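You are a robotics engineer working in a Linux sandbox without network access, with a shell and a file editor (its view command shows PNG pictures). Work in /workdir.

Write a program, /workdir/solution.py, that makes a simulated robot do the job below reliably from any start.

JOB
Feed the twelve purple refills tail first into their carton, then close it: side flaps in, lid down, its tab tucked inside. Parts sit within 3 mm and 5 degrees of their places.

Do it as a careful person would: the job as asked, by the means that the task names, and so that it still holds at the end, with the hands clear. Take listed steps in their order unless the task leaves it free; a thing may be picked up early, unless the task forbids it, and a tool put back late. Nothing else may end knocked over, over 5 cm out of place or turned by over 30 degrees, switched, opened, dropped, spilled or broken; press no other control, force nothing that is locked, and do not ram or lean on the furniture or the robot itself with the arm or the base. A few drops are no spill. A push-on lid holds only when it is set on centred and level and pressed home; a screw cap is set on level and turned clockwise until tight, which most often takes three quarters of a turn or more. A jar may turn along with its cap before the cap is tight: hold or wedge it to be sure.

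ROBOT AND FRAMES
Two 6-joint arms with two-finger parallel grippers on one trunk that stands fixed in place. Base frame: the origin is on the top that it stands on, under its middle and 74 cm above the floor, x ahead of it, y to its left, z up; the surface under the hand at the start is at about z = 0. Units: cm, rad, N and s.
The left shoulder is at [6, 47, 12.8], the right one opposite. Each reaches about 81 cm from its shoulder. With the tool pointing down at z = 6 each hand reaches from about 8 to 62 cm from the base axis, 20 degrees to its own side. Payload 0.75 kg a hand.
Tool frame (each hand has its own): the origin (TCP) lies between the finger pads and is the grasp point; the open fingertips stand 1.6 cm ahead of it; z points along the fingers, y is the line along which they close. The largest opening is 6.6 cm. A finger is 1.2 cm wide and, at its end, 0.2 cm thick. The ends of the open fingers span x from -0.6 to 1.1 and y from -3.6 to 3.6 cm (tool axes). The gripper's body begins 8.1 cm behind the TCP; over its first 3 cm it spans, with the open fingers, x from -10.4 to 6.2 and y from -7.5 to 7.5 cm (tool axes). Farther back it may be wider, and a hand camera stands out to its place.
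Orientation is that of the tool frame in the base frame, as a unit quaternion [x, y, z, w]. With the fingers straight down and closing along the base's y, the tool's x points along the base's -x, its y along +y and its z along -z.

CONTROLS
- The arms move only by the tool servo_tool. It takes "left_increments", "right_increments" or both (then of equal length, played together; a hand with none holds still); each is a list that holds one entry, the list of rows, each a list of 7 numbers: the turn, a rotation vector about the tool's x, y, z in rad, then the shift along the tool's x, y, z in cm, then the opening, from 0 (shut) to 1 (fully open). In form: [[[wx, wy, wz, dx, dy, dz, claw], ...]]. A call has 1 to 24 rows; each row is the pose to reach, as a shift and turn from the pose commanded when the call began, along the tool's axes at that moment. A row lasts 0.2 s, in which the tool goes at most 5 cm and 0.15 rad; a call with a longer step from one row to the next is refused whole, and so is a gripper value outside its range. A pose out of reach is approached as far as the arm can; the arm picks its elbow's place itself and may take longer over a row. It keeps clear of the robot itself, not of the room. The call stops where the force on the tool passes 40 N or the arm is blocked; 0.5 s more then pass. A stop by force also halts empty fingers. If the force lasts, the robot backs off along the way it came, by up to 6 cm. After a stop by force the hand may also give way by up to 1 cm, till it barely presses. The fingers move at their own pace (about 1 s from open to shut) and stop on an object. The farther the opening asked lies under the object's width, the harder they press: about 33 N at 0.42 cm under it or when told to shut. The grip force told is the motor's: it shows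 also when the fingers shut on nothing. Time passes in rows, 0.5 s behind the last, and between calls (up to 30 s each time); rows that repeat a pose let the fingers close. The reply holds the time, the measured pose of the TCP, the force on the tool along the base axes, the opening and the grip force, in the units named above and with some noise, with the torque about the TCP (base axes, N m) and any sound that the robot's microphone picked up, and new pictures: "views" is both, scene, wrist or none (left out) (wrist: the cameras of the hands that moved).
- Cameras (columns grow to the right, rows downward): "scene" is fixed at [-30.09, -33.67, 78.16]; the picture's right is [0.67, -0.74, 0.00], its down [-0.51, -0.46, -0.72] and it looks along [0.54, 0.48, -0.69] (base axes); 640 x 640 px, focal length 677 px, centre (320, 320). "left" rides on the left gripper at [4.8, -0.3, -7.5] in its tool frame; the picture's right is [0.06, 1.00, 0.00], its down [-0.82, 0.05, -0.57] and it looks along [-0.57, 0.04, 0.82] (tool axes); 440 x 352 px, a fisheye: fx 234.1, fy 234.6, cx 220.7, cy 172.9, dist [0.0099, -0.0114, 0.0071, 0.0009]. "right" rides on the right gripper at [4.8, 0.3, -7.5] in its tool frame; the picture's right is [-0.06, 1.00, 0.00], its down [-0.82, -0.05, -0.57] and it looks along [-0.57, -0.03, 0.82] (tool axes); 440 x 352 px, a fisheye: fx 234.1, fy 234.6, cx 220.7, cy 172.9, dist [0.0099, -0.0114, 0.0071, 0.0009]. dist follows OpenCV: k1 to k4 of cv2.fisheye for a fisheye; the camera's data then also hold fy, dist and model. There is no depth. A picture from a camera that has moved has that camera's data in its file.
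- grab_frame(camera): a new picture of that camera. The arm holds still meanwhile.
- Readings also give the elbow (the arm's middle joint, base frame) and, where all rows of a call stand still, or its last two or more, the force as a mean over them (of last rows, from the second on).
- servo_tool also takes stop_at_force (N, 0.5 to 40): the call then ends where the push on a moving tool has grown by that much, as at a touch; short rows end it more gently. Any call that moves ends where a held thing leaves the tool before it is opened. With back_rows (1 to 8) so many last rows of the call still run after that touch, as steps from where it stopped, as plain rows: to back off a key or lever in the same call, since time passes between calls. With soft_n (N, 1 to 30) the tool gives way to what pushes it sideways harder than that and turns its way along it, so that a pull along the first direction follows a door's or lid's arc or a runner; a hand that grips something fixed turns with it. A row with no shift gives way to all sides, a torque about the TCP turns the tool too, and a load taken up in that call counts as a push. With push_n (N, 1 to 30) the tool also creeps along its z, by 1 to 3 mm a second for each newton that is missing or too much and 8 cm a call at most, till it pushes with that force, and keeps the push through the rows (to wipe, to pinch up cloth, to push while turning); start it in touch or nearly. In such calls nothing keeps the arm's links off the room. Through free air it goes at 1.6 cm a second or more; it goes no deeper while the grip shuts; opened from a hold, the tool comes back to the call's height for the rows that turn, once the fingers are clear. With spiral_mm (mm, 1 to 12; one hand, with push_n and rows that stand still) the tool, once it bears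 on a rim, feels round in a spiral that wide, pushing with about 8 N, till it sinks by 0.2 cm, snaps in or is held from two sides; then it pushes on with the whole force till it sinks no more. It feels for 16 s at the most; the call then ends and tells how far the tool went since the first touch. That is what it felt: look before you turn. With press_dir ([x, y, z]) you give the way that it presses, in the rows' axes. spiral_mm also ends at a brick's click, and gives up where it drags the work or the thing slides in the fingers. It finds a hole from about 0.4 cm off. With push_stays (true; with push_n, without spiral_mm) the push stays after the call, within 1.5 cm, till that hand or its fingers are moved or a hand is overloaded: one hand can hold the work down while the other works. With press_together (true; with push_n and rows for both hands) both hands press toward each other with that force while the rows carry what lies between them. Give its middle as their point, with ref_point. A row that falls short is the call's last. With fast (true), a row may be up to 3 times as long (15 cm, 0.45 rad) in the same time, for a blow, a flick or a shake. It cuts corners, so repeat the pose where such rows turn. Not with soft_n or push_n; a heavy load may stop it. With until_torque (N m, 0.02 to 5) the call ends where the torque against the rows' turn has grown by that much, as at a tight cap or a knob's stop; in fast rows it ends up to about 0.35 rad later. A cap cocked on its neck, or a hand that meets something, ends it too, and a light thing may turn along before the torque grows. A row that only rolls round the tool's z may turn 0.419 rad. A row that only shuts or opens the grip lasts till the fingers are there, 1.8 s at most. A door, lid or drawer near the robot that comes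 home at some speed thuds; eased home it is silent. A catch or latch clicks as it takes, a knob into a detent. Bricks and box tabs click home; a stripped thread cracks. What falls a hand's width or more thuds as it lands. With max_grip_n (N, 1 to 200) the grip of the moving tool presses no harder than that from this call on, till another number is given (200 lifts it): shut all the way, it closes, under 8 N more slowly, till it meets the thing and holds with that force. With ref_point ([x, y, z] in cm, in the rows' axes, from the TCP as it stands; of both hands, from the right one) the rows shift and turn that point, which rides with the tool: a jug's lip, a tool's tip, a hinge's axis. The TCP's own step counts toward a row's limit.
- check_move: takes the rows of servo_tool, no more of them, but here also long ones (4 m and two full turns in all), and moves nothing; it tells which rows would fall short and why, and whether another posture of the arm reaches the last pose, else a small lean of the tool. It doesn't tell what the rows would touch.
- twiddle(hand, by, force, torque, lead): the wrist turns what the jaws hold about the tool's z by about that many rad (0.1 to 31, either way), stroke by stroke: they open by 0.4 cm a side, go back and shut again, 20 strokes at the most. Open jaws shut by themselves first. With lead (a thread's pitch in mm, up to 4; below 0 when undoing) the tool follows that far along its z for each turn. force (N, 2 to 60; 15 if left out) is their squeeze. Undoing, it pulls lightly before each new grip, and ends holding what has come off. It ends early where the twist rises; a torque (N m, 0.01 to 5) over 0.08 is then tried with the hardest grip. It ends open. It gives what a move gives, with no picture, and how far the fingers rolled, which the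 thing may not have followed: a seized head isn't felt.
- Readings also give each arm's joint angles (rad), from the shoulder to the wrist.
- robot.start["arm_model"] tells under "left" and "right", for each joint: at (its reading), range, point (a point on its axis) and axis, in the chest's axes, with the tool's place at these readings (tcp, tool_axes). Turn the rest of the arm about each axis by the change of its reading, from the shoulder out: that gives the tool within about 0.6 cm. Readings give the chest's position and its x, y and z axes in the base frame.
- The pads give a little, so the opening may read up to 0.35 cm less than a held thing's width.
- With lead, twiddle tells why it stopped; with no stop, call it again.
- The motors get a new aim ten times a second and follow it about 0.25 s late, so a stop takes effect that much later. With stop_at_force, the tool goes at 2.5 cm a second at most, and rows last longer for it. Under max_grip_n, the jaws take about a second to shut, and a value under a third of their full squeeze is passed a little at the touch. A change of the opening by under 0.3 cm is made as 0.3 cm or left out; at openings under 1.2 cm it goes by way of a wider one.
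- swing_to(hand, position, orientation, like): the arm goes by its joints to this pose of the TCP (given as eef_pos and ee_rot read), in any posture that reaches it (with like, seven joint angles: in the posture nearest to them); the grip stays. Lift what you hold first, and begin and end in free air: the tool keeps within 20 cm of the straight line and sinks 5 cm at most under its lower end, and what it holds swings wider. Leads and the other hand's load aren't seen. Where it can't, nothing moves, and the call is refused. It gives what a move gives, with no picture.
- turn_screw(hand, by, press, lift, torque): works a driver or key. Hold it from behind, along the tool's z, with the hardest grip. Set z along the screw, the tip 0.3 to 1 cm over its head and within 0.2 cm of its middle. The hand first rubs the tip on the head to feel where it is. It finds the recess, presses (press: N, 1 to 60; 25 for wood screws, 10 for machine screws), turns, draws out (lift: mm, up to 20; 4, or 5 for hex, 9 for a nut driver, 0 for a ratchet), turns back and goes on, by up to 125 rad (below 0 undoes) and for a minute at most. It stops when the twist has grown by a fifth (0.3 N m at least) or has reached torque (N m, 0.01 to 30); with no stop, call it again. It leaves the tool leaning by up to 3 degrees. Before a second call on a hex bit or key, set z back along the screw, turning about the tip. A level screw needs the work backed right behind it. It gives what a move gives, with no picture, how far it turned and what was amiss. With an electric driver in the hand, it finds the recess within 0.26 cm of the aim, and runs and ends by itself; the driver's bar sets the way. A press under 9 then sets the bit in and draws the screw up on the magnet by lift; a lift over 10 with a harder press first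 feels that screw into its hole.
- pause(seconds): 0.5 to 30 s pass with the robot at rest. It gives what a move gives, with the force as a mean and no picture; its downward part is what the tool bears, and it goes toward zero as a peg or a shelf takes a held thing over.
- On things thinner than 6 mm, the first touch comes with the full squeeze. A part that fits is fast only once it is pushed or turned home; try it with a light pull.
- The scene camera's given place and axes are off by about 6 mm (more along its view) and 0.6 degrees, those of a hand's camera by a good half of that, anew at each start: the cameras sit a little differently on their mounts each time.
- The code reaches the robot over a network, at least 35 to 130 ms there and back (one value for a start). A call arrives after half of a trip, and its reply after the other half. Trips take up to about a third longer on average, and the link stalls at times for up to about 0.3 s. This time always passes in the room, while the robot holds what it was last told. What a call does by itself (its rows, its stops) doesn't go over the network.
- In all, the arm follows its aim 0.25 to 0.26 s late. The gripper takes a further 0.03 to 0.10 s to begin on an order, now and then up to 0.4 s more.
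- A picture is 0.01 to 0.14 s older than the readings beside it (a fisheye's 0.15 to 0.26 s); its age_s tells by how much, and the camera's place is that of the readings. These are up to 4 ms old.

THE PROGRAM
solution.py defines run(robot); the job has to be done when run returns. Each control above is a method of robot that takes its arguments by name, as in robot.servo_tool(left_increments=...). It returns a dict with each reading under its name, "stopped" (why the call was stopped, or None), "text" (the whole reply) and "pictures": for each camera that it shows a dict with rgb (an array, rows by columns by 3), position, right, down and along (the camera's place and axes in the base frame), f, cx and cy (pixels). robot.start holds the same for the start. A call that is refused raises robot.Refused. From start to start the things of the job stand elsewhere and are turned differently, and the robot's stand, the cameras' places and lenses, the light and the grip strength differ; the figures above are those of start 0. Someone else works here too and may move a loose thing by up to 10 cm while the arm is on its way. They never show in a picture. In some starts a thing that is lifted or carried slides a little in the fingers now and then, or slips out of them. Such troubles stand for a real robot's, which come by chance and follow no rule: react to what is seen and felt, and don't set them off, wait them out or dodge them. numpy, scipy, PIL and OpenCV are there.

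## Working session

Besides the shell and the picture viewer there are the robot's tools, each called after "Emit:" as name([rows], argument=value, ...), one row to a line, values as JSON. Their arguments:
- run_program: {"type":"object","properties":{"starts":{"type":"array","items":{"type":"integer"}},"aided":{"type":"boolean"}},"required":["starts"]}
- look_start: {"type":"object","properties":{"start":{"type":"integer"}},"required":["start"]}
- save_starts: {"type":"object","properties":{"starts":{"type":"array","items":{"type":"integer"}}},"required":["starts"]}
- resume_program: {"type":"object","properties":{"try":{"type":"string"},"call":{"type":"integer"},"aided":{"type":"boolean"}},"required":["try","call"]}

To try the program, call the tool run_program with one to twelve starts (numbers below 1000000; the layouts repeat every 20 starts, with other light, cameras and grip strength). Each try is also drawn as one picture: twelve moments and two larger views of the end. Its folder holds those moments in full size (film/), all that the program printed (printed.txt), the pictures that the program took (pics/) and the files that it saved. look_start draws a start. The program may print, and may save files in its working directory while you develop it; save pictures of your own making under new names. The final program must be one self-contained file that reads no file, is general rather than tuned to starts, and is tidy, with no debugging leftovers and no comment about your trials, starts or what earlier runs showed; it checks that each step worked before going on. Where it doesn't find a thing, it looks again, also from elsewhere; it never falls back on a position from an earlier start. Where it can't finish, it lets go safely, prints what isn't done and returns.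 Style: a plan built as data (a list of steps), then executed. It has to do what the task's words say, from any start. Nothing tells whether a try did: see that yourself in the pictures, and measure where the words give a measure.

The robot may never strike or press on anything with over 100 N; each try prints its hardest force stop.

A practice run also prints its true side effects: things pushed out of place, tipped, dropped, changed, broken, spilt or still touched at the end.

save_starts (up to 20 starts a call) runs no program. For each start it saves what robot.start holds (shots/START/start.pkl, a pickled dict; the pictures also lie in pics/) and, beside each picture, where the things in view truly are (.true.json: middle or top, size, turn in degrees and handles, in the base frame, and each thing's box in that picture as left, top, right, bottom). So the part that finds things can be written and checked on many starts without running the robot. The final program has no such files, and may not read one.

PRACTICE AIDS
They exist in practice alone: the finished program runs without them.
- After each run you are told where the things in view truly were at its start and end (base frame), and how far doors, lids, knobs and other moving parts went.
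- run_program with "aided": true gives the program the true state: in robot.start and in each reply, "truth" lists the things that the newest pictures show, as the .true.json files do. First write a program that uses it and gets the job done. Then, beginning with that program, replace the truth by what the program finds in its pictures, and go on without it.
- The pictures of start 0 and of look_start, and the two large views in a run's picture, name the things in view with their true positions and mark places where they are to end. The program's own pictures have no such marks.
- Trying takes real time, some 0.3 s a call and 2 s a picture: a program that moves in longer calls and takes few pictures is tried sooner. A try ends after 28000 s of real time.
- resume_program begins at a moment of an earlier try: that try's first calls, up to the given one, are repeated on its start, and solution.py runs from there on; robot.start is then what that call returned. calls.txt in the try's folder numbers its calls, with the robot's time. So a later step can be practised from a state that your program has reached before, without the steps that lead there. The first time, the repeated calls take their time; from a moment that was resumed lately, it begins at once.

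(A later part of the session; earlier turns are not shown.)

Emit:
run_program(starts=[1021], aided=true)

```text
start 1021: the program ran to its end; ended at 219 s after 179 calls; force stops 0; side effects: none; picture: runs/111_start1021/film.png
truly, at the start (base frame, cm): purple ink refill middle [14.8, 14.0, 10.3], turned 180.0 degrees; purple ink refill middle [22.8, 14.0, 10.3], turned 180.0 degrees; purple ink refill middle [14.8, 18.5, 10.3], turned 180.0 degrees; purple ink refill middle [22.8, 18.5, 10.3], turned 180.0 degrees; purple ink refill middle [14.8, 23.0, 10.3], turned 180.0 degrees; purple ink refill middle [22.8, 23.0, 10.3], turned 180.0 degrees; purple ink refill middle [14.8, -13.0, 10.3], turned 180.0 degrees; purple ink refill middle [22.8, -13.0, 10.3], turned 180.0 degrees; purple ink refill middle [14.8, -17.5, 10.3], turned 180.0 degrees; purple ink refill middle [22.8, -17.5, 10.3], turned 180.0 degrees; purple ink refill middle [14.8, -22.0, 10.3], turned 180.0 degrees; purple ink refill middle [22.8, -22.0, 10.3], turned 180.0 degrees; purple ink carton tuck tab middle [23.4, 0.5, 24.1], turned to 12.0 degrees (shut 100.0, open 0.0); purple ink carton lid middle [22.0, 0.5, 21.7], turned to 122.0 degrees (shut 0.0, open 150.0); purple ink carton left flap middle [19.0, 3.6, 21.1], turned to 112.0 degrees (shut 0.0, open 140.0); purple ink carton right flap middle [19.0, -2.7, 21.0], turned to 118.0 degrees (shut 0.0, open 140.0)
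truly, at the end (base frame, cm): purple ink refill middle [14.8, 14.0, 10.3], turned 180.0 degrees; purple ink refill middle [22.8, 14.0, 10.3], turned 180.0 degrees; purple ink refill middle [14.8, 18.5, 10.3], turned 180.0 degrees; purple ink refill middle [22.8, 18.5, 10.3], turned 180.0 degrees; purple ink refill middle [14.5, 22.9, 10.3], turned 0.0 degrees; purple ink refill middle [22.8, 23.0, 10.3], turned 180.0 degrees; purple ink refill middle [14.8, -13.0, 10.3], turned 180.0 degrees; purple ink refill middle [22.8, -13.0, 10.3], turned 180.0 degrees; purple ink refill middle [14.8, -17.5, 10.3], turned 180.0 degrees; purple ink refill middle [22.8, -17.5, 10.3], turned 180.0 degrees; purple ink refill middle [14.8, -22.0, 10.3], turned 180.0 degrees; purple ink refill middle [22.8, -22.0, 10.3], turned 180.0 degrees; purple ink carton left flap middle [19.0, 3.6, 21.1], turned to 112.0 degrees (shut 0.0, open 140.0); purple ink carton tuck tab middle [23.4, 0.5, 24.2], turned to 12.0 degrees (shut 100.0, open 0.0); purple ink carton lid middle [22.0, 0.5, 21.7], turned to 121.7 degrees (shut 0.0, open 150.0); purple ink carton right flap middle [19.0, -2.7, 21.0], turned to 118.0 degrees (shut 0.0, open 140.0)
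truly, parts that move: purple ink carton tuck tab turns from 100 (shut) to 0 (open) degrees: 12 at the start, 12 to 12 on the way, 12 at the end; purple ink carton lid turns from 0 (shut) to 150 (open) degrees: 122 at the start, 121.7 to 122 on the way, 121.7 at the end; purple ink carton left flap turns from 0 (shut) to 140 (open) degrees: 112 at the start, 112 to 112 on the way, 112 at the end; purple ink carton right flap turns from 0 (shut) to 140 (open) degrees: 118 at the start, 118 to 118 on the way, 118 at the end
Done: twelve refills are in the carton, and it is closed.
lef 112 lid 121.7 rig 118 tuc 12 [2.1 0. ]
```

```bash
cd /workdir; d=$(ls -d runs/111*); cut -c1-170 $d/all.txt
```

```text
200 0.25 0.00(34N)>0.19 1.2s 0.19 | 0.00(32N)>0.19 1.3s 0.19 | 0.00(26N)>0.19 1.3s 0.19
200 0.32 0.00(26N)>0.40 1.0s 0.40 | 0.00(26N)>0.40 1.0s 0.40 | 0.00(26N)>0.40 1.3s 0.40
200 0.4 0.00(26N)>0.40 0.9s 0.40 | 0.00(26N)>0.40 1.0s 0.40 | 0.00(26N)>0.40 1.0s 0.40
200 0.46 0.00(26N)>0.40 1.3s 0.40 | 0.00(25N)>0.40 0.9s 0.40 | 0.00(25N)>0.40 1.0s 0.40
200 0.55 0.00(26N)>0.59 1.3s 0.59 | 0.00(25N)>0.59 1.0s 0.59 | 0.00(26N)>0.59 1.0s 0.59
2 0.25 0.00(26N)>0.19 0.9s 0.19 | 0.00(26N)>0.19 1.0s 0.19 | 0.00(26N)>0.19 1.2s 0.19
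2 0.32 0.00(25N)>0.40 1.0s 0.40 | 0.00(26N)>0.40 0.9s 0.40 | 0.00(26N)>0.40 1.0s 0.40
2 0.4 0.00(26N)>0.40 1.1s 0.40 | 0.00(26N)>0.40 1.3s 0.40 | 0.00(26N)>0.40 1.4s 0.40
2 0.46 0.00(26N)>0.40 1.0s 0.40 | 0.00(26N)>0.40 1.0s 0.40 | 0.00(26N)>0.40 0.9s 0.40
2 0.55 0.00(26N)>0.59 0.9s 0.59 | 0.00(26N)>0.59 0.9s 0.59 | 0.00(26N)>0.59 1.0s 0.59
depth 0.038180890683598534
free 200 tail [-1.24 -0.78 13.89] mid [-1.23 -0.83 22.89] true [] 12 [2.1 0. ] w 0.00 25.6N
at -2.3 tail [-2.05 -0.99 14.  ] mid [-2.1  -0.95 23.  ] true [] 12 [2.1 0. ] w 0.00 25.5N
at -2.7 tail [-2.69 -0.81 13.92] mid [-2.7  -0.82 22.92] true [] 12 [2.1 0. ] w 0.00 25.6N
at -1.5 tail [-1.84 -0.87 14.03] mid [-1.79 -0.86 23.03] true [] 12 [2.1 0. ] w 0.00 25.9N
free 1.5 tail [-1.8  -0.87 14.04] mid [-1.76 -0.88 23.04] true [] 12 [2.1 0. ] w 0.00 26.4N
at -2.3 tail [-1.94 -1.13 14.04] mid [-1.98 -1.08 23.04] true [] 12 [2.1 0. ] w 0.00 25.8N
at -2.7 tail [-2.73 -0.76 13.9 ] mid [-2.72 -0.79 22.9 ] true [] 12 [2.1 0. ] w 0.00 26.0N
at -1.5 tail [-1.85 -0.74 13.91] mid [-1.78 -0.79 22.91] true [] 12 [2.1 0. ] w 0.00 25.6N
free 200 tail [-1.11 -1.01  4.23] mid [-1.16 -0.91 13.23] true [] 12 [2.1 0. ] w 0.00 25.7N
at -2.3 tail [-1.98 -0.87  3.96] mid [-2.04 -0.89 12.96] true [] 12 [2.1 0. ] w 0.00 25.9N
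at -2.7 tail [-2.74 -0.86  3.95] mid [-2.71 -0.89 12.95] true [] 12 [2.1 0. ] w 0.00 25.7N
at -1.5 tail [-1.89 -0.67  3.96] mid [-1.81 -0.7  12.96] true [] 12 [2.1 0. ] w 0.00 25.4N
free 1.5 tail [-1.9  -0.72  3.98] mid [-1.8  -0.73 12.98] true [] 12 [2.1 0. ] w 0.00 25.8N
at -2.3 tail [-1.99 -0.95  4.  ] mid [-2.05 -0.95 13.  ] true [] 12 [2.1 0. ] w 0.00 25.6N
at -2.7 tail [-2.64 -1.03  4.  ] mid [-2.68 -1.   13.  ] true [] 12 [2.1 0. ] w 0.00 26.0N
at -1.5 tail [-1.86 -0.8   3.98] mid [-1.77 -0.8  12.98] true [] 12 [2.1 0. ] w 0.00 25.6N
```

```bash
cd /workdir && ls && wc -l src/a_geo.py src/b_board.py src/c_arm.py src/d_job.py && cat src/c_arm.py
```

```text
__pycache__
ba.pkl
ba.py
cl.sh
cy.py
dev
dump.py
fc.py
fl.py
fs.py
ft.py
fu.py
hs.py
ik.py
lib.py
mk.sh
mont.py
ob2.py
obs.py
ov.py
pics
pv.py
runs
shots
show.py
sim1.py
solution.py
src
src_old1
src_old2
src_old3
st.sh
start0
sw.py
sx.py
sy.py
t1.py
t10.py
t11.py
t12.py
t13.py
t14.py
t15.py
t16.py
t17.py
t18.py
t19.py
t2.py
t20.py
t21.py
t22.py
t23.py
t24.py
t25.py
t26.py
t27.py
t28.py
t29.py
t3.py
t30.py
t31.py
t32.py
t33.py
t34.py
t35.py
t36.py
t37.py
t38.py
t39.py
t4.py
t40.py
t41.py
t42.py
t43.py
t44.py
t45.py
t46.py
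t47.py
t48.py
t49.py
t5.py
t50.py
t51.py
t52.py
t53.py
t54.py
t55.py
t6.py
t7.py
t8.py
t9.py
tl.py
tv.py
v
  126 src/a_geo.py
  193 src/b_board.py
  318 src/c_arm.py
  425 src/d_job.py
 1062 total

# ---------------------------------------------------------------- the arms

OPENING = 6.6
# A finger's outline as its hand's camera sees it, wide open, in the tool frame.
FINGER = np.array([[1.852, 5.299, -3.171], [0.858, 3.332, 1.637], [-0.105, 3.286, 1.532], [-2.067, 3.772, -4.5]])
TIP = np.array([-0.1, 0, 1.55])            # the lowest corner of the shut fingers
POSTURE = [0.8, -0.4, 0, 2.0, 0.5, 0.9, 2.3]
DEAD_BAND = np.array([4, 8, 5.5, 3.5, 3.5, 3.5]) * 1e-3   # rad that a joint trails its aim by friction
SAG = 1.0                  # by which a hand hangs under its aim


class Trouble(Exception):
    """A step could not be done."""


class Dropped(Trouble):
    """The refill has left the fingers."""


def fit_fingers(given, brightness):
    """A hand camera laid onto the outline of its open fingers, and the share of the worse one that matches."""
    points, tangents = [], []
    for side in (1, -1):
        corners = FINGER * [1, side, 1]
        for i, (first, last, count) in enumerate([(0.05, 0.92, 14), (0.25, 0.75, 5), (0.04, 0.95, 24)]):
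            edge = corners[i + 1] - corners[i]
            points += [corners[i] + t * edge for t in np.linspace(first, last, count)]
            tangents += [side * unit(edge)] * count
    points, tangents = np.array(points), np.array(tangents)
    stiffness = np.diag(1 / np.array([0.9, 0.9, 1.2, 0.0105, 0.0105, 0.0105]) ** 2)
    strain = np.zeros(6)
    for reach in (20, 12, 6, 3, 2):
        camera = given.nudged(strain)
        uv, n, _ = camera.normals(points, tangents)
        offset, rise = steepest_rise(np.sqrt(brightness), uv, n, reach)
        good = rise > 0.3 * np.median(rise)
        step, rest = robust_step(camera.slopes(points[good], n[good]), offset[good],
                                 max(0.5, reach / 5), stiffness, strain)
        strain = strain + step
    good[good] = abs(rest) < 0.7
    return given.nudged(strain), good.reshape(2, -1).mean(1).min()


def past_fingers(mount, width):
    """1 where a hand's camera sees past its own fingers, else 0."""
    height, breadth = mount.rgb.shape[:2]
    free = np.ones((height, breadth), np.uint8)
    for side, far in ((1, breadth + 50), (-1, -50)):
        a, b, c, d = (FINGER - [0, (OPENING - width) / 2, 0]) * [1, side, 1]
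        uv = mount.project([a, (a + b) / 2, b, c, d, d + 0.45 * (d - c)])
        corners = np.vstack([[far, uv[0, 1] - 12], uv[0] - [0, 10], uv[1:],
                             [uv[-1, 0], height + 50], [far, height + 50]])
        cv2.fillPoly(free, [np.round(corners).astype(np.int32)], 0)
    return cv2.erode(free, np.ones((9, 9), np.uint8)).astype(np.float32)


class Offsets:
    """How far a hand truly is from its readings (a shift and a turn, base frame).

    This is a smooth function of the hand's pose, learnt from all its pictures as a Gaussian
    process. The board may drift meanwhile; its age counts how far it may have done so.
    """

    SPREAD = np.diag(np.array([1.2, 1.2, 1.2, 0.05, 0.05, 0.05]) ** 2)
    DRIFT = np.diag(np.array([0.01, 0.01, 0, 0, 0, 0.0002]) ** 2)

    def __init__(self):
        self.seen, self.firmness, self.pull = np.zeros((0, 13)), [], []
        self.weights, self.gain = np.zeros(0), np.zeros((0, 0))

    @staticmethod
    def key(p, R, age):
        return np.r_[p / 40, R.ravel() / 1.8, age][None]

    def kernel(self, a, b):
        d = cdist(a[:, :12], b[:, :12])
        smooth = 1 + np.exp(-d * d / 2) + 0.003 * np.exp(-3 * d)
        return np.kron(smooth, self.SPREAD) + np.kron(np.minimum.outer(a[:, 12], b[:, 12]), self.DRIFT)

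    def mean(self, key):
        return self.kernel(key, self.seen) @ self.weights

    def doubt(self, key):
        k = self.kernel(key, self.seen)
        return self.kernel(key, key) - k @ self.gain @ k.T

    def learn(self, key, offset, firmness):
        """Takes in the offset that a picture gave when weighed against what was known."""
        self.pull.append(firmness @ offset + np.linalg.solve(self.doubt(key), offset - self.mean(key)))
        self.firmness.append(firmness)
        self.seen = np.vstack([self.seen, key])
        firm = block_diag(*self.firmness)
        inverse = np.linalg.inv(np.eye(len(firm)) + firm @ self.kernel(self.seen, self.seen))
        self.weights, self.gain = inverse @ np.concatenate(self.pull), inverse @ firm


class Arm:
    """One arm, steered in the board's frame. Its camera tells how far the readings are off."""

    def __init__(self, cell, name):
        self.cell, self.name = cell, name
        self.side = 1 if name == "left" else -1
        start = cell.robot.start
        self.model = {key: np.array(value) for key, value in start["arm_model"][name].items()}
        camera, (p, R) = Camera(start["pictures"][name]), self.reading()
        self.given = self.mount = camera.at(R.T @ (camera.p - p), R.T @ camera.R)
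        self.brightest = blurred(camera.rgb).mean(2)
        self.offsets = Offsets()
        self.aim, self.slack, self.opening = self.reading(), np.zeros(6), OPENING
        self.meant = None          # where the last move led, had nothing held the tool back
        self.load = None

    def reading(self):
        state = self.cell.state
        return (np.array(state[self.name + "_eef_pos"], float),
                Rotation.from_quat(state[self.name + "_ee_rot"]).as_matrix())

    def width(self):
        return self.cell.state[self.name + "_grip_width"]

    def joints(self):
        return np.array(self.cell.state[self.name + "_joint angles"], float)

    def pose(self):
        """Where the tool truly is on the board."""
        p, R = self.reading()
        offset = self.offsets.mean(Offsets.key(p, R, self.cell.age))
        return self.cell.axes.T @ (p + offset[:3] - self.cell.origin), self.cell.axes.T @ turn(offset[3:]) @ R

    def as_read(self, p, R):
        """What the readings are where the tool truly is at this pose on the board."""
        true = read = self.cell.origin + self.cell.axes @ p, self.cell.axes @ R
        for _ in range(3):
            offset = self.offsets.mean(Offsets.key(*read, self.cell.age))
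            read = true[0] - offset[:3], turn(-offset[3:]) @ true[1]
        return read

    def tilted(self, tilt, roll=0.0):
        """Fingers closing along x, leaning by tilt toward this arm, their ends swung to +x by roll."""
        s, c = np.sin(np.radians(tilt)), np.cos(np.radians(tilt))
        return turn([0, -np.radians(roll), 0]) @ axes([0, -self.side * s, -c], [0, -self.side * c, s])

    def jacobian(self, joints):
        model, R, t, lines = self.model, np.eye(3), np.zeros(3), []
        for axis, point, angle in zip(model["axis"], model["point"], joints - model["at"]):
            lines.append((R @ axis, R @ point + t))
            step = turn(axis * angle)
            t, R = t + R @ (point - step @ point), R @ step
        tcp = R @ model["tcp"] + t
        return np.array([np.r_[np.cross(a, tcp - o), a] for a, o in lines if a.any()]).T

    def aims(self, start, way, speed, least=1):
        """Aims that lead the tool from start (as read) along the way, each joint's friction allowed for."""
        joints = self.joints()
        driven = self.model["axis"].any(1)
        p, R = start
        lead, lead_turn, slack = self.aim[0] - p, self.aim[1] @ R.T, self.slack
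        for goal, goal_R in (self.as_read(*pose) for pose in way):
            step = np.r_[goal - p, turn_of(goal_R @ R.T)]
            count = max(least, int(max(np.linalg.norm(step[:3]) / speed, np.linalg.norm(step[3:]) / 0.1)) + 1)
            for _ in range(count):
                p, R = p + step[:3] / count, turn(step[3:] / count) @ R
                J = self.jacobian(joints)
                change = np.linalg.lstsq(J, step / count, rcond=1e-4)[0]
                joints[driven] += change
                slack = np.where(abs(change) * count > 0.001, DEAD_BAND * np.sign(change), slack)
                extra = J @ (slack - self.slack)
                yield p + lead + extra[:3], turn(extra[3:]) @ lead_turn @ R, slack

    def play(self, aims, openings=None, **options):
        """Sends the aims, with an opening in cm for each; False where card sliding off a finger cut that short."""
        steps = list(zip(aims, openings or [self.opening] * len(aims)))
        for i in range(0, len(steps), 24):
            p0, R0 = self.aim
            part = steps[i:i + 24]
            rows = [np.r_[turn_of(R0.T @ R), R0.T @ (p - p0), opening / OPENING].tolist() for (p, R, _), opening in part]
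            stopped = self.cell.call("servo_tool", **{self.name + "_increments": [rows]}, **options)["stopped"]
            (p, R, self.slack), self.opening = part[-1]
            self.aim = self.reading() if stopped else (p, R)
            if stopped:
                self.meant = self.pose()
                if "held thing" not in stopped:
                    raise Trouble(stopped)
                if self.load is not None:
                    raise Dropped("the refill has slipped out")
                arm = self.cell.arms["left" if "left hand" in stopped else "right"]
                arm.aim = p, R = arm.reading()
                arm.play([(p + [0, 0, SAG], R, arm.slack)] * 2)
                return False
        return True

    def move(self, *way, speed=2.5, opening=None, **options):
        """Goes through the poses (position, axes) at speed cm a row."""
        if opening is not None:
            self.opening = opening
        aims = list(self.aims(self.reading(), way, speed))
        self.meant = way[-1]
        if not self.play(aims + aims[-1:], **options):
            self.move(way[-1], speed=speed)

    def glide(self, pose, opening=0.0, pressing=False, **options):
        """Goes slowly to the pose, the opening in step. A pressing tool does not make up for its lag."""
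        aims = list(self.aims(self.as_read(*self.meant) if pressing else self.reading(), [pose], 1.0, 6))
        openings = np.linspace(self.opening, opening, len(aims) + 1)[1:].tolist()
        self.meant = pose
        if not self.play(aims + aims[-1:], openings + [opening], **options):
            self.move(pose, speed=0.5)

    def miss(self, pose):
        """How far the tool is from the pose, in cm, a turn counted at 15 cm from it."""
        p, R = self.pose()
        return max(np.linalg.norm(p - pose[0]), 15 * np.linalg.norm(turn_of(pose[1] @ R.T)))

    def settle(self, pose, within=0.12, tries=3):
        for _ in range(tries):
            if self.miss(pose) < within:
                break
            self.move(pose, speed=1.5)
        self.meant = pose

    def creep(self, point, goal):
        """Edges a point of the tool frame to an x and y by shoulder and elbow, which slip least."""
        for _ in range(16):
            p, R = self.pose()
            gap = goal - (p + R @ point)[:2]
            if abs(gap).max() < 0.07:
                break
            J = self.jacobian(self.joints())[:, [0, 2]]
            motion = self.cell.axes.T @ (J[:3] + np.cross(J[3:].T, self.reading()[1] @ point).T)
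            change = np.linalg.solve(motion[:2], gap)
            change = np.where(abs(change) > 0.001, np.clip(change, -0.003, 0.003), 0)
            slack = self.slack.copy()
            slack[[0, 2]] = np.where(change, DEAD_BAND[[0, 2]] * np.sign(change), slack[[0, 2]])
            step = J @ (change + 0.3 * (slack - self.slack)[[0, 2]])
            self.play([(self.aim[0] + step[:3], turn(step[3:]) @ self.aim[1], slack)] * 2)

    def grip(self, opening, rows=4, **options):
        self.opening = opening
        self.play([(*self.aim, self.slack)] * rows, **options)

    def swing(self, pose):
        p, R = self.as_read(*pose)
        self.cell.call("swing_to", hand=self.name, position=p.tolist(), like=POSTURE,
                       orientation=Rotation.from_matrix(R).as_quat().tolist())
        self.cell.call("pause", seconds=1)
        self.aim, self.slack = (p, R), np.zeros(6)

    def calibrate(self):
        """Finds how the camera sits on the hand. Only the fingers stay dark in all pictures."""
        self.brightest = np.maximum(self.brightest, blurred(self.camera().rgb).mean(2))
        self.mount, match = fit_fingers(self.given, self.brightest)
        if match < 0.7:
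            raise Trouble(f"the {self.name} hand's camera does not make out its fingers")

    def camera(self):
        """A new picture, placed on the board by the readings."""
        p, R = self.pose()
        return Camera(self.cell.picture(self.name)).at(p + R @ self.mount.p, R @ self.mount.R)

    def locate(self):
        """Corrects the readings by a picture of the board; returns the camera, or None."""
        cell, guess = self.cell, self.camera()
        p, R = self.reading()
        key, free = Offsets.key(p, R, cell.age), past_fingers(self.mount, self.width())
        to_nudge = np.kron(np.eye(2), cell.axes.T)
        to_nudge[:3, 3:] = cell.axes.T @ np.cross(np.eye(3), R @ self.mount.p).T
        doubt = to_nudge @ self.offsets.doubt(key) @ to_nudge.T
        span = min(9, int(np.degrees(3 * np.sqrt(doubt.diagonal()[3:].max()))))
        start = aim(guess, cell.slots, free, span) if span > 1 else guess
        camera, match, firmness = fit_board(start, cell.slots, free, guess, EDGE_NOISE ** 2 * np.linalg.inv(doubt))
        if match < 0.6:
            return None
        true_R = cell.axes @ camera.R @ self.mount.R.T
        offset = np.r_[cell.origin + cell.axes @ camera.p - true_R @ self.mount.p - p, turn_of(true_R @ R.T)]
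        self.offsets.learn(key, offset, to_nudge.T @ firmness @ to_nudge / EDGE_NOISE ** 2)
        cell.age += 1
        return camera

    def look(self):
        """Like locate, for places where the hand must not go on unless it has seen the board."""
        camera = self.locate() or self.locate()
        if camera is None:
            raise Trouble(f"the {self.name} hand's camera does not find the board")
        return camera


class Cell:
    """The robot, its newest readings and what is known of the board."""

    def __init__(self, robot):
        self.robot, self.state = robot, dict(robot.start)
        self.origin, self.axes, self.view = np.zeros(3), np.eye(3), None
        self.slots, self.age = list(SLOTS), 0
        self.arms = {name: Arm(self, name) for name in ("left", "right")}

    def call(self, control, **arguments):
        reply = getattr(self.robot, control)(**arguments)
        self.state.update(reply)
        return reply

    def picture(self, camera):
        return self.call("grab_frame", camera=camera)["pictures"][camera]

    def survey(self):
        """A new scene picture placed in the board's frame, which follows the board where that has moved."""
        camera, known = Camera(self.picture("scene")), self.view
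        view = find_board(camera, self.slots, known)
        if view is None:
            return known and camera.at(known.p, known.R)
        ends = np.array([[0, 22, 6], [0, -22, 6]])
        moved = known is not None and abs(view.project(ends) - known.project(ends)).max() > 2.5
        if known is None or moved:
            self.view, (self.origin, self.axes) = view, board_frame(camera, view)
        if moved:
            self.age += 2500
            raise Trouble("the board has moved")
        return view
```

```bash
cd /workdir && cat src/d_job.py
```

```text
# ---------------------------------------------------------------- getting ready

STEEP, FLAT = 40, 68       # degrees by which the fingers lean from straight down


def steep(arm, x, y, z):
    """A pose with y counted toward the arm's own side."""
    return np.array([x, y * arm.side, z], float), arm.tilted(STEEP)


def park(arm):
    arm.move(steep(arm, 0, 25, 29), opening=OPENING)


def find_work(cell, attempt):
    if cell.survey() is None:
        for arm in cell.arms.values():
            arm.move((np.array([30 - 6 * attempt, arm.side * (26 + 6 * attempt), 36]), arm.pose()[1]))
        raise Trouble("the board is not in view")


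def take_posture(cell, attempt):
    """Brings each hand over its own racks, in the posture in which it works."""
    for arm in cell.arms.values():
        p, R = arm.pose()
        arm.move((np.array([8, arm.side * max(22, abs(p[1])), 33]), R))
    for arm in cell.arms.values():
        view = steep(arm, 0, 20 - 3 * attempt, 30 + attempt)
        arm.swing(view)
        arm.calibrate()
        arm.locate()
        arm.settle(view, 0.3)
        arm.look()
    for arm in cell.arms.values():
        park(arm)


def learn_offsets(cell, attempt, hand):
    """Looks at the board from where the hand will let a refill go, and from where it will hold one up."""
    arm = cell.arms[hand]
    arm.move(steep(arm, 0, 10, 29), steep(arm, -1, -1, 27))
    arm.look()
    arm.move(steep(arm, -1, -1, 38.5))
    arm.look()
    park(arm)


# ---------------------------------------------------------------- the refills

GRASP = 18.0               # the height at which a refill is taken from its rack
CARRY = 22.8               # the height at which a refill's tail travels
LEAN = 2.1                 # degrees by which a refill is set down leaning toward the hinge


class Load:
    """A refill that hangs by its head in an arm's fingers: its tail and its axis in the tool frame."""

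    def __init__(self, arm, slot):
        self.arm, self.slot = arm, slot
        p, R = arm.pose()
        self.tail = R.T @ (np.array([*slot, SLOT_FOOT]) - p) * [1, 0, 1]
        self.up = unit(R[2] * [1, 0, 1])

    def where(self):
        p, R = self.arm.pose()
        return p + R @ self.tail, R @ self.up

    def pose(self, tail, lean=0.0):
        R = turn([0, np.radians(lean), 0]) @ axes([0, 0, 1], [0, 1, 0]) @ axes(self.up, self.arm.tilted(STEEP)[1]).T
        return np.asarray(tail, float) - R @ self.tail, R

    def bring(self, goal, within, tries, speed, lean=0.0):
        for _ in range(tries):
            tail, up = self.where()
            if (abs(tail - goal) < within).all() and abs(up[:2] - [np.radians(lean), 0]).max() < 0.011:
                break
            self.arm.move(self.pose(goal, lean), speed=speed)

    def inspect(self, view):
        """Checks in a scene picture that the refill is there and hangs as it was taken."""
        tail, up = self.where()
        angle = swing_of(view, tail + LENGTH * up, up)
        if angle is None and self.arm.width() < 0.08:
            raise Dropped("the fingers hold no refill")
        if angle is not None and abs(angle) > np.radians(3.5):
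            swung = turn(self.arm.pose()[1][0] * [0, angle, 0])
            self.tail, self.up = swung @ self.tail, swung @ self.up
            raise Trouble("the refill has swung in the fingers")


def pick(arm):
    """Draws the outermost refill on the arm's side out of its rack."""
    slot = next((slot for slot in arm.cell.slots if slot[1] * arm.side > 0), None)
    if slot is None:
        raise Trouble("no refill is left in the racks on this side")
    x, y = slot[0], abs(slot[1])
    over, head = steep(arm, x, y + 0.6, 22.3), steep(arm, x, y + 0.6, GRASP)
    arm.move(steep(arm, x, y, 26), over, opening=2.6)
    arm.cell.survey()
    arm.look()
    arm.settle(over, 0.3, 1)
    arm.move(head, speed=1.2)
    arm.settle(head, 0.15, 2)
    arm.look()
    arm.grip(0, 5)
    arm.load = Load(arm, slot)
    arm.cell.slots.remove(slot)
    p, R = arm.pose()
    arm.move((p + [0, 0, 6], R), speed=1.2)


def enter(load, x, y):
    """Carries the refill over the flap, and dips its tail into the mouth at x and y."""
    arm = load.arm
    here = load.where()[0]
    arm.move(load.pose([*here[:2], CARRY]))
    arm.move(load.pose([x, np.clip(here[1], -7, 7), CARRY]), load.pose([x, y, CARRY]))
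    arm.move(load.pose([x, y, RIM + 1.4]), speed=1)
    view = arm.cell.survey()
    arm.look()
    load.inspect(view)
    load.bring([x, y, RIM + 0.8], [0.15, 0.2, 0.6], 6, 1)
    arm.move(load.pose([x, y, RIM - 1.8]), speed=0.5)
    if load.where()[0][2] > RIM - 1.1:
        arm.move(load.pose(load.where()[0] - [0, 0, 0.8]), speed=0.5)
    if load.where()[0][2] > RIM - 1.0:
        raise Trouble("the refill's tail has caught at the mouth")


def lower(load, x, y, height):
    """Slides the refill down in front of the others, and sets its tail over x and y."""
    arm = load.arm
    mouth, low, out = load.where()[0][0], max(x - 0.4, -2.1), np.sign(y)
    middle = mouth + (low - mouth) * (0.5 if low < mouth else 0.3)
    arm.move(load.pose([mouth, 0.9 * out, 17]), load.pose([middle, 1.05 * out, 14], 0.5),
             load.pose([low, 1.1 * out, 8], 1.3), load.pose([low, 1.1 * out, height + 0.9], LEAN), speed=0.8)
    arm.locate()
    load.bring([max(x - 0.25, -2.1), 1.1 * out, height], [0.25, 0.2, 0.3], 3, 0.4, LEAN)
    if load.where()[0][2] > height + 1:
        raise Trouble("the refill does not slide down")
    arm.creep(load.tail, [x, y])


def let_go(arm, tight):
    """Opens a little and draws off. A refill that a tight place holds up is taken again and pushed down."""
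    arm.load = None
    arm.grip(0.8)
    p, R = arm.pose()
    if tight:
        arm.grip(0)
        arm.move((p - [0, 0, 0.9], R), speed=0.5)
        arm.grip(0.8)
    arm.move((p + [0, 0, 2.5], R), speed=1)
    arm.move(steep(arm, 0.3, 0, 26), opening=5.3)
    arm.locate()
    arm.move(steep(arm, 0, 12, 27))


def feed(cell, attempt, hand, mouth, place, height):
    """One refill from its rack to its place, which is in the row across from the hand."""
    arm = cell.arms[hand]
    for other in cell.arms.values():
        if other is not arm and abs(other.pose()[0][1]) < 22:
            park(other)
    try:
        if arm.load is None:
            pick(arm)
        enter(arm.load, max(mouth - 0.3 * attempt, -1.8), -0.6 * arm.side)
    except Dropped:
        cell.slots.insert(0, arm.load.slot)
        arm.load = None
        raise
    with suppress(Dropped):        # from here on, it can only fall into the carton
        lower(arm.load, place, -1.22 * arm.side, height)
    let_go(arm, tight=place < -1.9)


# ---------------------------------------------------------------- the closure

PINCH = 4.45               # the opening that stands the tab upright under the lid


def fingertip(arm, R, x, y, height, opening):
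    """The pose that has the front finger's lowest corner at x and y, and that high over the rim."""
    across = R[:, 1] * np.sign(R[0, 1])
    return np.array([x, y * arm.side, RIM + height]) + across * opening / 2 - R @ TIP, R


def flat(arm, x, y, height, opening=0.0, twist=10):
    """Fingers that come from the side, twisted so that the back one is the higher."""
    return fingertip(arm, arm.tilted(FLAT) @ turn([0, 0, np.radians(twist) * arm.side]), x, y, height, opening)


def astride(arm, x, height, opening, roll):
    """Fingers astride the lid, rolled so that the back one reaches down to the carton's wall."""
    return fingertip(arm, arm.tilted(STEEP, -roll), x, 0, height, opening)


def stand_by(arm):
    arm.move((np.array([0, 14 * arm.side, 27]), arm.tilted(FLAT)), opening=OPENING)


def view_from_above(arm):
    arm.move(steep(arm, 0, -1, 27), opening=OPENING)
    return arm.look()


def fold_flap(cell, attempt, hand, x, opening, twist):
    """Sweeps the flap on the hand's side inward with the front finger, which stays on it."""
    arm = cell.arms[hand]
    stand_by(arm)
    cell.survey()
    arm.look()
    arm.move(flat(arm, -3, 6, 2, OPENING, twist))
    arm.locate()
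    outside, bent, down = (flat(arm, x, y, height, opening, twist) for y, height in ((5, 1.3), (2.3, 1.3), (1.4, 0.55)))
    arm.move(outside, opening=opening)
    arm.locate()
    arm.settle(outside)
    arm.move(bent, speed=0.5)
    arm.move(down, speed=0.5)
    arm.locate()
    arm.settle(down)
    if np.linalg.norm(arm.pose()[0] - down[0]) > 0.7:
        raise Trouble("the finger has not got onto the flap")


def meet_lid(arm):
    """Comes from behind the half-shut lid and leans on it."""
    arm.move(flat(arm, 1.9, 4, 3.4), opening=0)
    arm.move(flat(arm, 1.7, 1.2, 3.3))
    arm.settle(flat(arm, 1.7, 1.2, 3.3))
    arm.glide(flat(arm, 0.1, 1.2, 2.3), pressing=True)


def lid_under(arm):
    """The angle, in degrees, of a lid that leans against the arm's fingertips."""
    p, R = arm.pose()
    x, _, z = p + R @ TIP
    return np.degrees(np.arctan2(z - RIM - 0.33, 2.65 - x))


def press_lid(arm, depth):
    """Presses until the lid lies flat, and takes the hand away."""
    for extra in (0, 0.5, 1):
        arm.glide(flat(arm, -1.2, 1.2, depth - extra), pressing=True)
        if lid_under(arm) < 1.8:
            break
    arm.glide(flat(arm, -1.2, 1.2, 3), pressing=True)
    stand_by(arm)


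def lower_lid(cell, attempt):
    """The left hand's back finger draws the lid over the flaps; the right hand then presses it flat."""
    left, right = cell.arms.values()
    for x, opening, twist in ((-0.6, 4.0, 20), (-0.7, 3.0, 24), (-0.9, 2.1, 24)):
        left.glide(flat(left, x, 1.4, 0.55, opening, twist), opening)
    right.move(flat(right, -0.9, 2.8, 0.9), speed=0.5)
    right.move(flat(right, -0.9, 5, 1.5), speed=1)
    meet_lid(right)
    left.move(flat(left, -0.9, 3, 0.8, 2.8, 24), opening=2.8, speed=0.5)
    left.move(flat(left, -1.2, 5.5, 1.2, 2.8, 24), speed=1)
    right.glide(flat(right, -0.7, 1.2, 1.4), pressing=True)
    press_lid(right, 0.1)
    left.move(steep(left, 0, 7, 27))
    camera = view_from_above(left)
    if lid_angle(camera) > 62 or flap_shows(camera, 1) or flap_shows(camera, -1):
        raise Trouble("the lid does not lie over both flaps")


def hold_lid(arm, height):
    """Holds the lid ajar under the fingertips."""
    arm.move(flat(arm, -3, 6, 3.4, OPENING), opening=OPENING)
    arm.locate()
    meet_lid(arm)
    arm.glide(flat(arm, -0.8, 1.2, height), pressing=True)
    arm.locate()
    arm.settle(flat(arm, -0.8, 1.2, height))


def pinch_tab(arm, holder, overlap):
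    """Squeezes gently from the tab's edge to the back wall, while the holder lets the crease rise.

    The front finger reaches down past a straight tab's edge by overlap, so that its pad takes it.
    """
    above = astride(arm, -3.65, 3.8, OPENING, 15)
    arm.move((above[0] + [0, 4 * arm.side, 0.6], above[1]))
    arm.locate()
    arm.move(above)
    arm.locate()
    arm.settle(above)
    lid = np.radians(lid_under(holder))
    height = np.clip(LID * np.sin(lid) + TAB * np.sin(lid - 0.21) - overlap, 0.5, 1.3)
    beside = astride(arm, -3.55, height, OPENING, 15)
    arm.move(beside, speed=0.8)
    arm.locate()
    arm.settle(beside)
    arm.glide(astride(arm, -2.85, height - 0.15, 5.4, 15), 5.4, pressing=True, max_grip_n=5)
    arm.glide(astride(arm, -2.3, 0.6, PINCH, 13), PINCH, pressing=True)
    for _ in range(4):
        if arm.width() > PINCH + 0.3 and lid_under(holder) < 28:
            p, R = holder.pose()
            holder.move((p + [0, 0, 0.3], R), speed=0.3)
            arm.grip(PINCH, 6)
    if arm.width() > PINCH + 0.3:
        raise Trouble("the tab does not fold")
    arm.glide(astride(arm, -2.1, 0.35, PINCH, 11), PINCH, max_grip_n=1.5)


def sink_tab(arm, pincher):
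    """Lowers the lid until the pinched tab has entered behind the front wall; the pinch then lets go."""
    if lid_under(arm) > 31:
        raise Trouble("the lid stands too high to be pressed")
    arm.glide(flat(arm, -1.0, 1.2, 0.3))
    if lid_under(arm) > 14:
        pincher.grip(PINCH + 0.32)
        arm.glide(flat(arm, -1.0, 1.2, 0), pressing=True)
    if lid_under(arm) > 16:
        raise Trouble("the lid does not go down")
    pincher.glide(astride(pincher, -2.5, 1.5, 5.4, 12), 5.4, pressing=True)
    pincher.move(steep(pincher, 0, 4, 26), opening=OPENING, max_grip_n=200)


def tuck_tab(cell, attempt):
    """The right hand holds the lid ajar, the left pinches the tab under, and the right presses both home."""
    left, right = cell.arms.values()
    height, overlap = (1.4, 0.5) if attempt % 4 == 0 else (1.5, 0.9)     # a tab that was bent before hangs lower
    tucked = attempt > 0 and lid_angle(view_from_above(left)) < 10
    left.move(steep(left, 0, 12, 28), opening=OPENING)
    cell.survey()
    hold_lid(right, height)
    if not tucked:
        pinch_tab(left, right, overlap)
        sink_tab(right, left)
    press_lid(right, -0.3)
    cell.call("pause", seconds=2)
    if lid_angle(view_from_above(left)) > 4:
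        raise Trouble("the lid does not stay down, so its tab is not home")


def clear_hands(cell, attempt):
    for arm in cell.arms.values():
        park(arm)


# ---------------------------------------------------------------- the plan

Step = namedtuple("Step", "words action arguments tries")

# The carton fills from the hinge forward, the two rows taking turns to go first.
# Each refill: the hand, the x at which it enters, the x of its tail, and the height it is let go at.
REFILLS = [(("left", "right", "right", "left")[n % 4], min(-0.2, 0.22 - 0.17 * n),
            min(1.0, 1.15 - 0.59 * (n // 2) - 0.2 * (n % 2)), 5.6 if n < 4 else 5.1) for n in range(12)]

PLAN = [
    Step("find the board", find_work, (), 4),
    Step("bring the hands over the racks", take_posture, (), 3),
    Step("sight the carton with the left hand", learn_offsets, ("left",), 3),
    Step("sight the carton with the right hand", learn_offsets, ("right",), 3),
    *(Step(f"feed refill {n + 1}", feed, refill, 5) for n, refill in enumerate(REFILLS)),
    Step("fold in the right flap", fold_flap, ("right", -0.9, 0.0, 10), 3),
    Step("fold in the left flap", fold_flap, ("left", -0.6, OPENING, 16), 3),
    Step("bring the lid down", lower_lid, (), 1),
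    Step("tuck in the tab", tuck_tab, (), 8),
    Step("clear the hands", clear_hands, (), 2),
]


def withdraw(arm):
    """Lifts the hand straight up, clear of the work; an empty hand first loosens its fingers."""
    p, R = arm.pose()
    if arm.load is None:
        arm.grip(min(OPENING, arm.width() + 1), max_grip_n=200)
        lifted = p + [0, 0, max(0.0, 27 - p[2])]
        arm.move((lifted, R), (lifted + [0, 5 * arm.side * (abs(p[1]) < 10), 0], R), speed=1)
    else:
        arm.move((p + [0, 0, max(0.0, CARRY - arm.load.where()[0][2])], R), speed=1)


def put_back(arm):
    """Stands the refill in hand in its rack again. The fingers open only once its tail is in the slot."""
    load = arm.load
    here, (x, y) = load.where()[0], load.slot
    arm.move(*(load.pose([*spot, CARRY]) for spot in ((-1, here[1]), (-1, 7 * arm.side), (x, y))))
    for dx, dy in ((0, 0), (0, 0.3), (0, -0.3), (0.2, 0), (-0.2, 0), (0, 0.6), (0, -0.6)):
        arm.move(load.pose([x + dx, y + dy, RACK + 3]), speed=1.2)
        arm.locate()
        load.bring([x + dx, y + dy, RACK + 0.7], [0.1, 0.12, 0.4], 6, 0.6)
        arm.move(load.pose([x + dx, y + dy, RACK - 1.5]), speed=0.4)
        if load.where()[0][2] < RACK - 0.8:
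            arm.move(load.pose([x, y, SLOT_FOOT + 0.5]), speed=0.5)
            arm.load = None
            break
    withdraw(arm)


def carry_out(cell, step):
    """Tries a step until it has worked; False where it never does."""
    for attempt in range(step.tries):
        try:
            step.action(cell, attempt, *step.arguments)
            return True
        except (Trouble, cell.robot.Refused) as trouble:
            print(f"{step.words}: {trouble}")
        for arm in reversed(cell.arms.values()):
            if arm.name in step.arguments or not step.arguments:
                with suppress(Trouble, cell.robot.Refused):
                    withdraw(arm)
    return False


def run(robot):
    cell = Cell(robot)
    for number, step in enumerate(PLAN):
        if not carry_out(cell, step):
            for arm in cell.arms.values():
                with suppress(Trouble, robot.Refused):
                    withdraw(arm)
                    if arm.load is not None:
                        put_back(arm)
            print("Not done:", "; ".join(left.words for left in PLAN[number:]))
            return
    print("Done: twelve refills are in the carton, and it is closed.")
```

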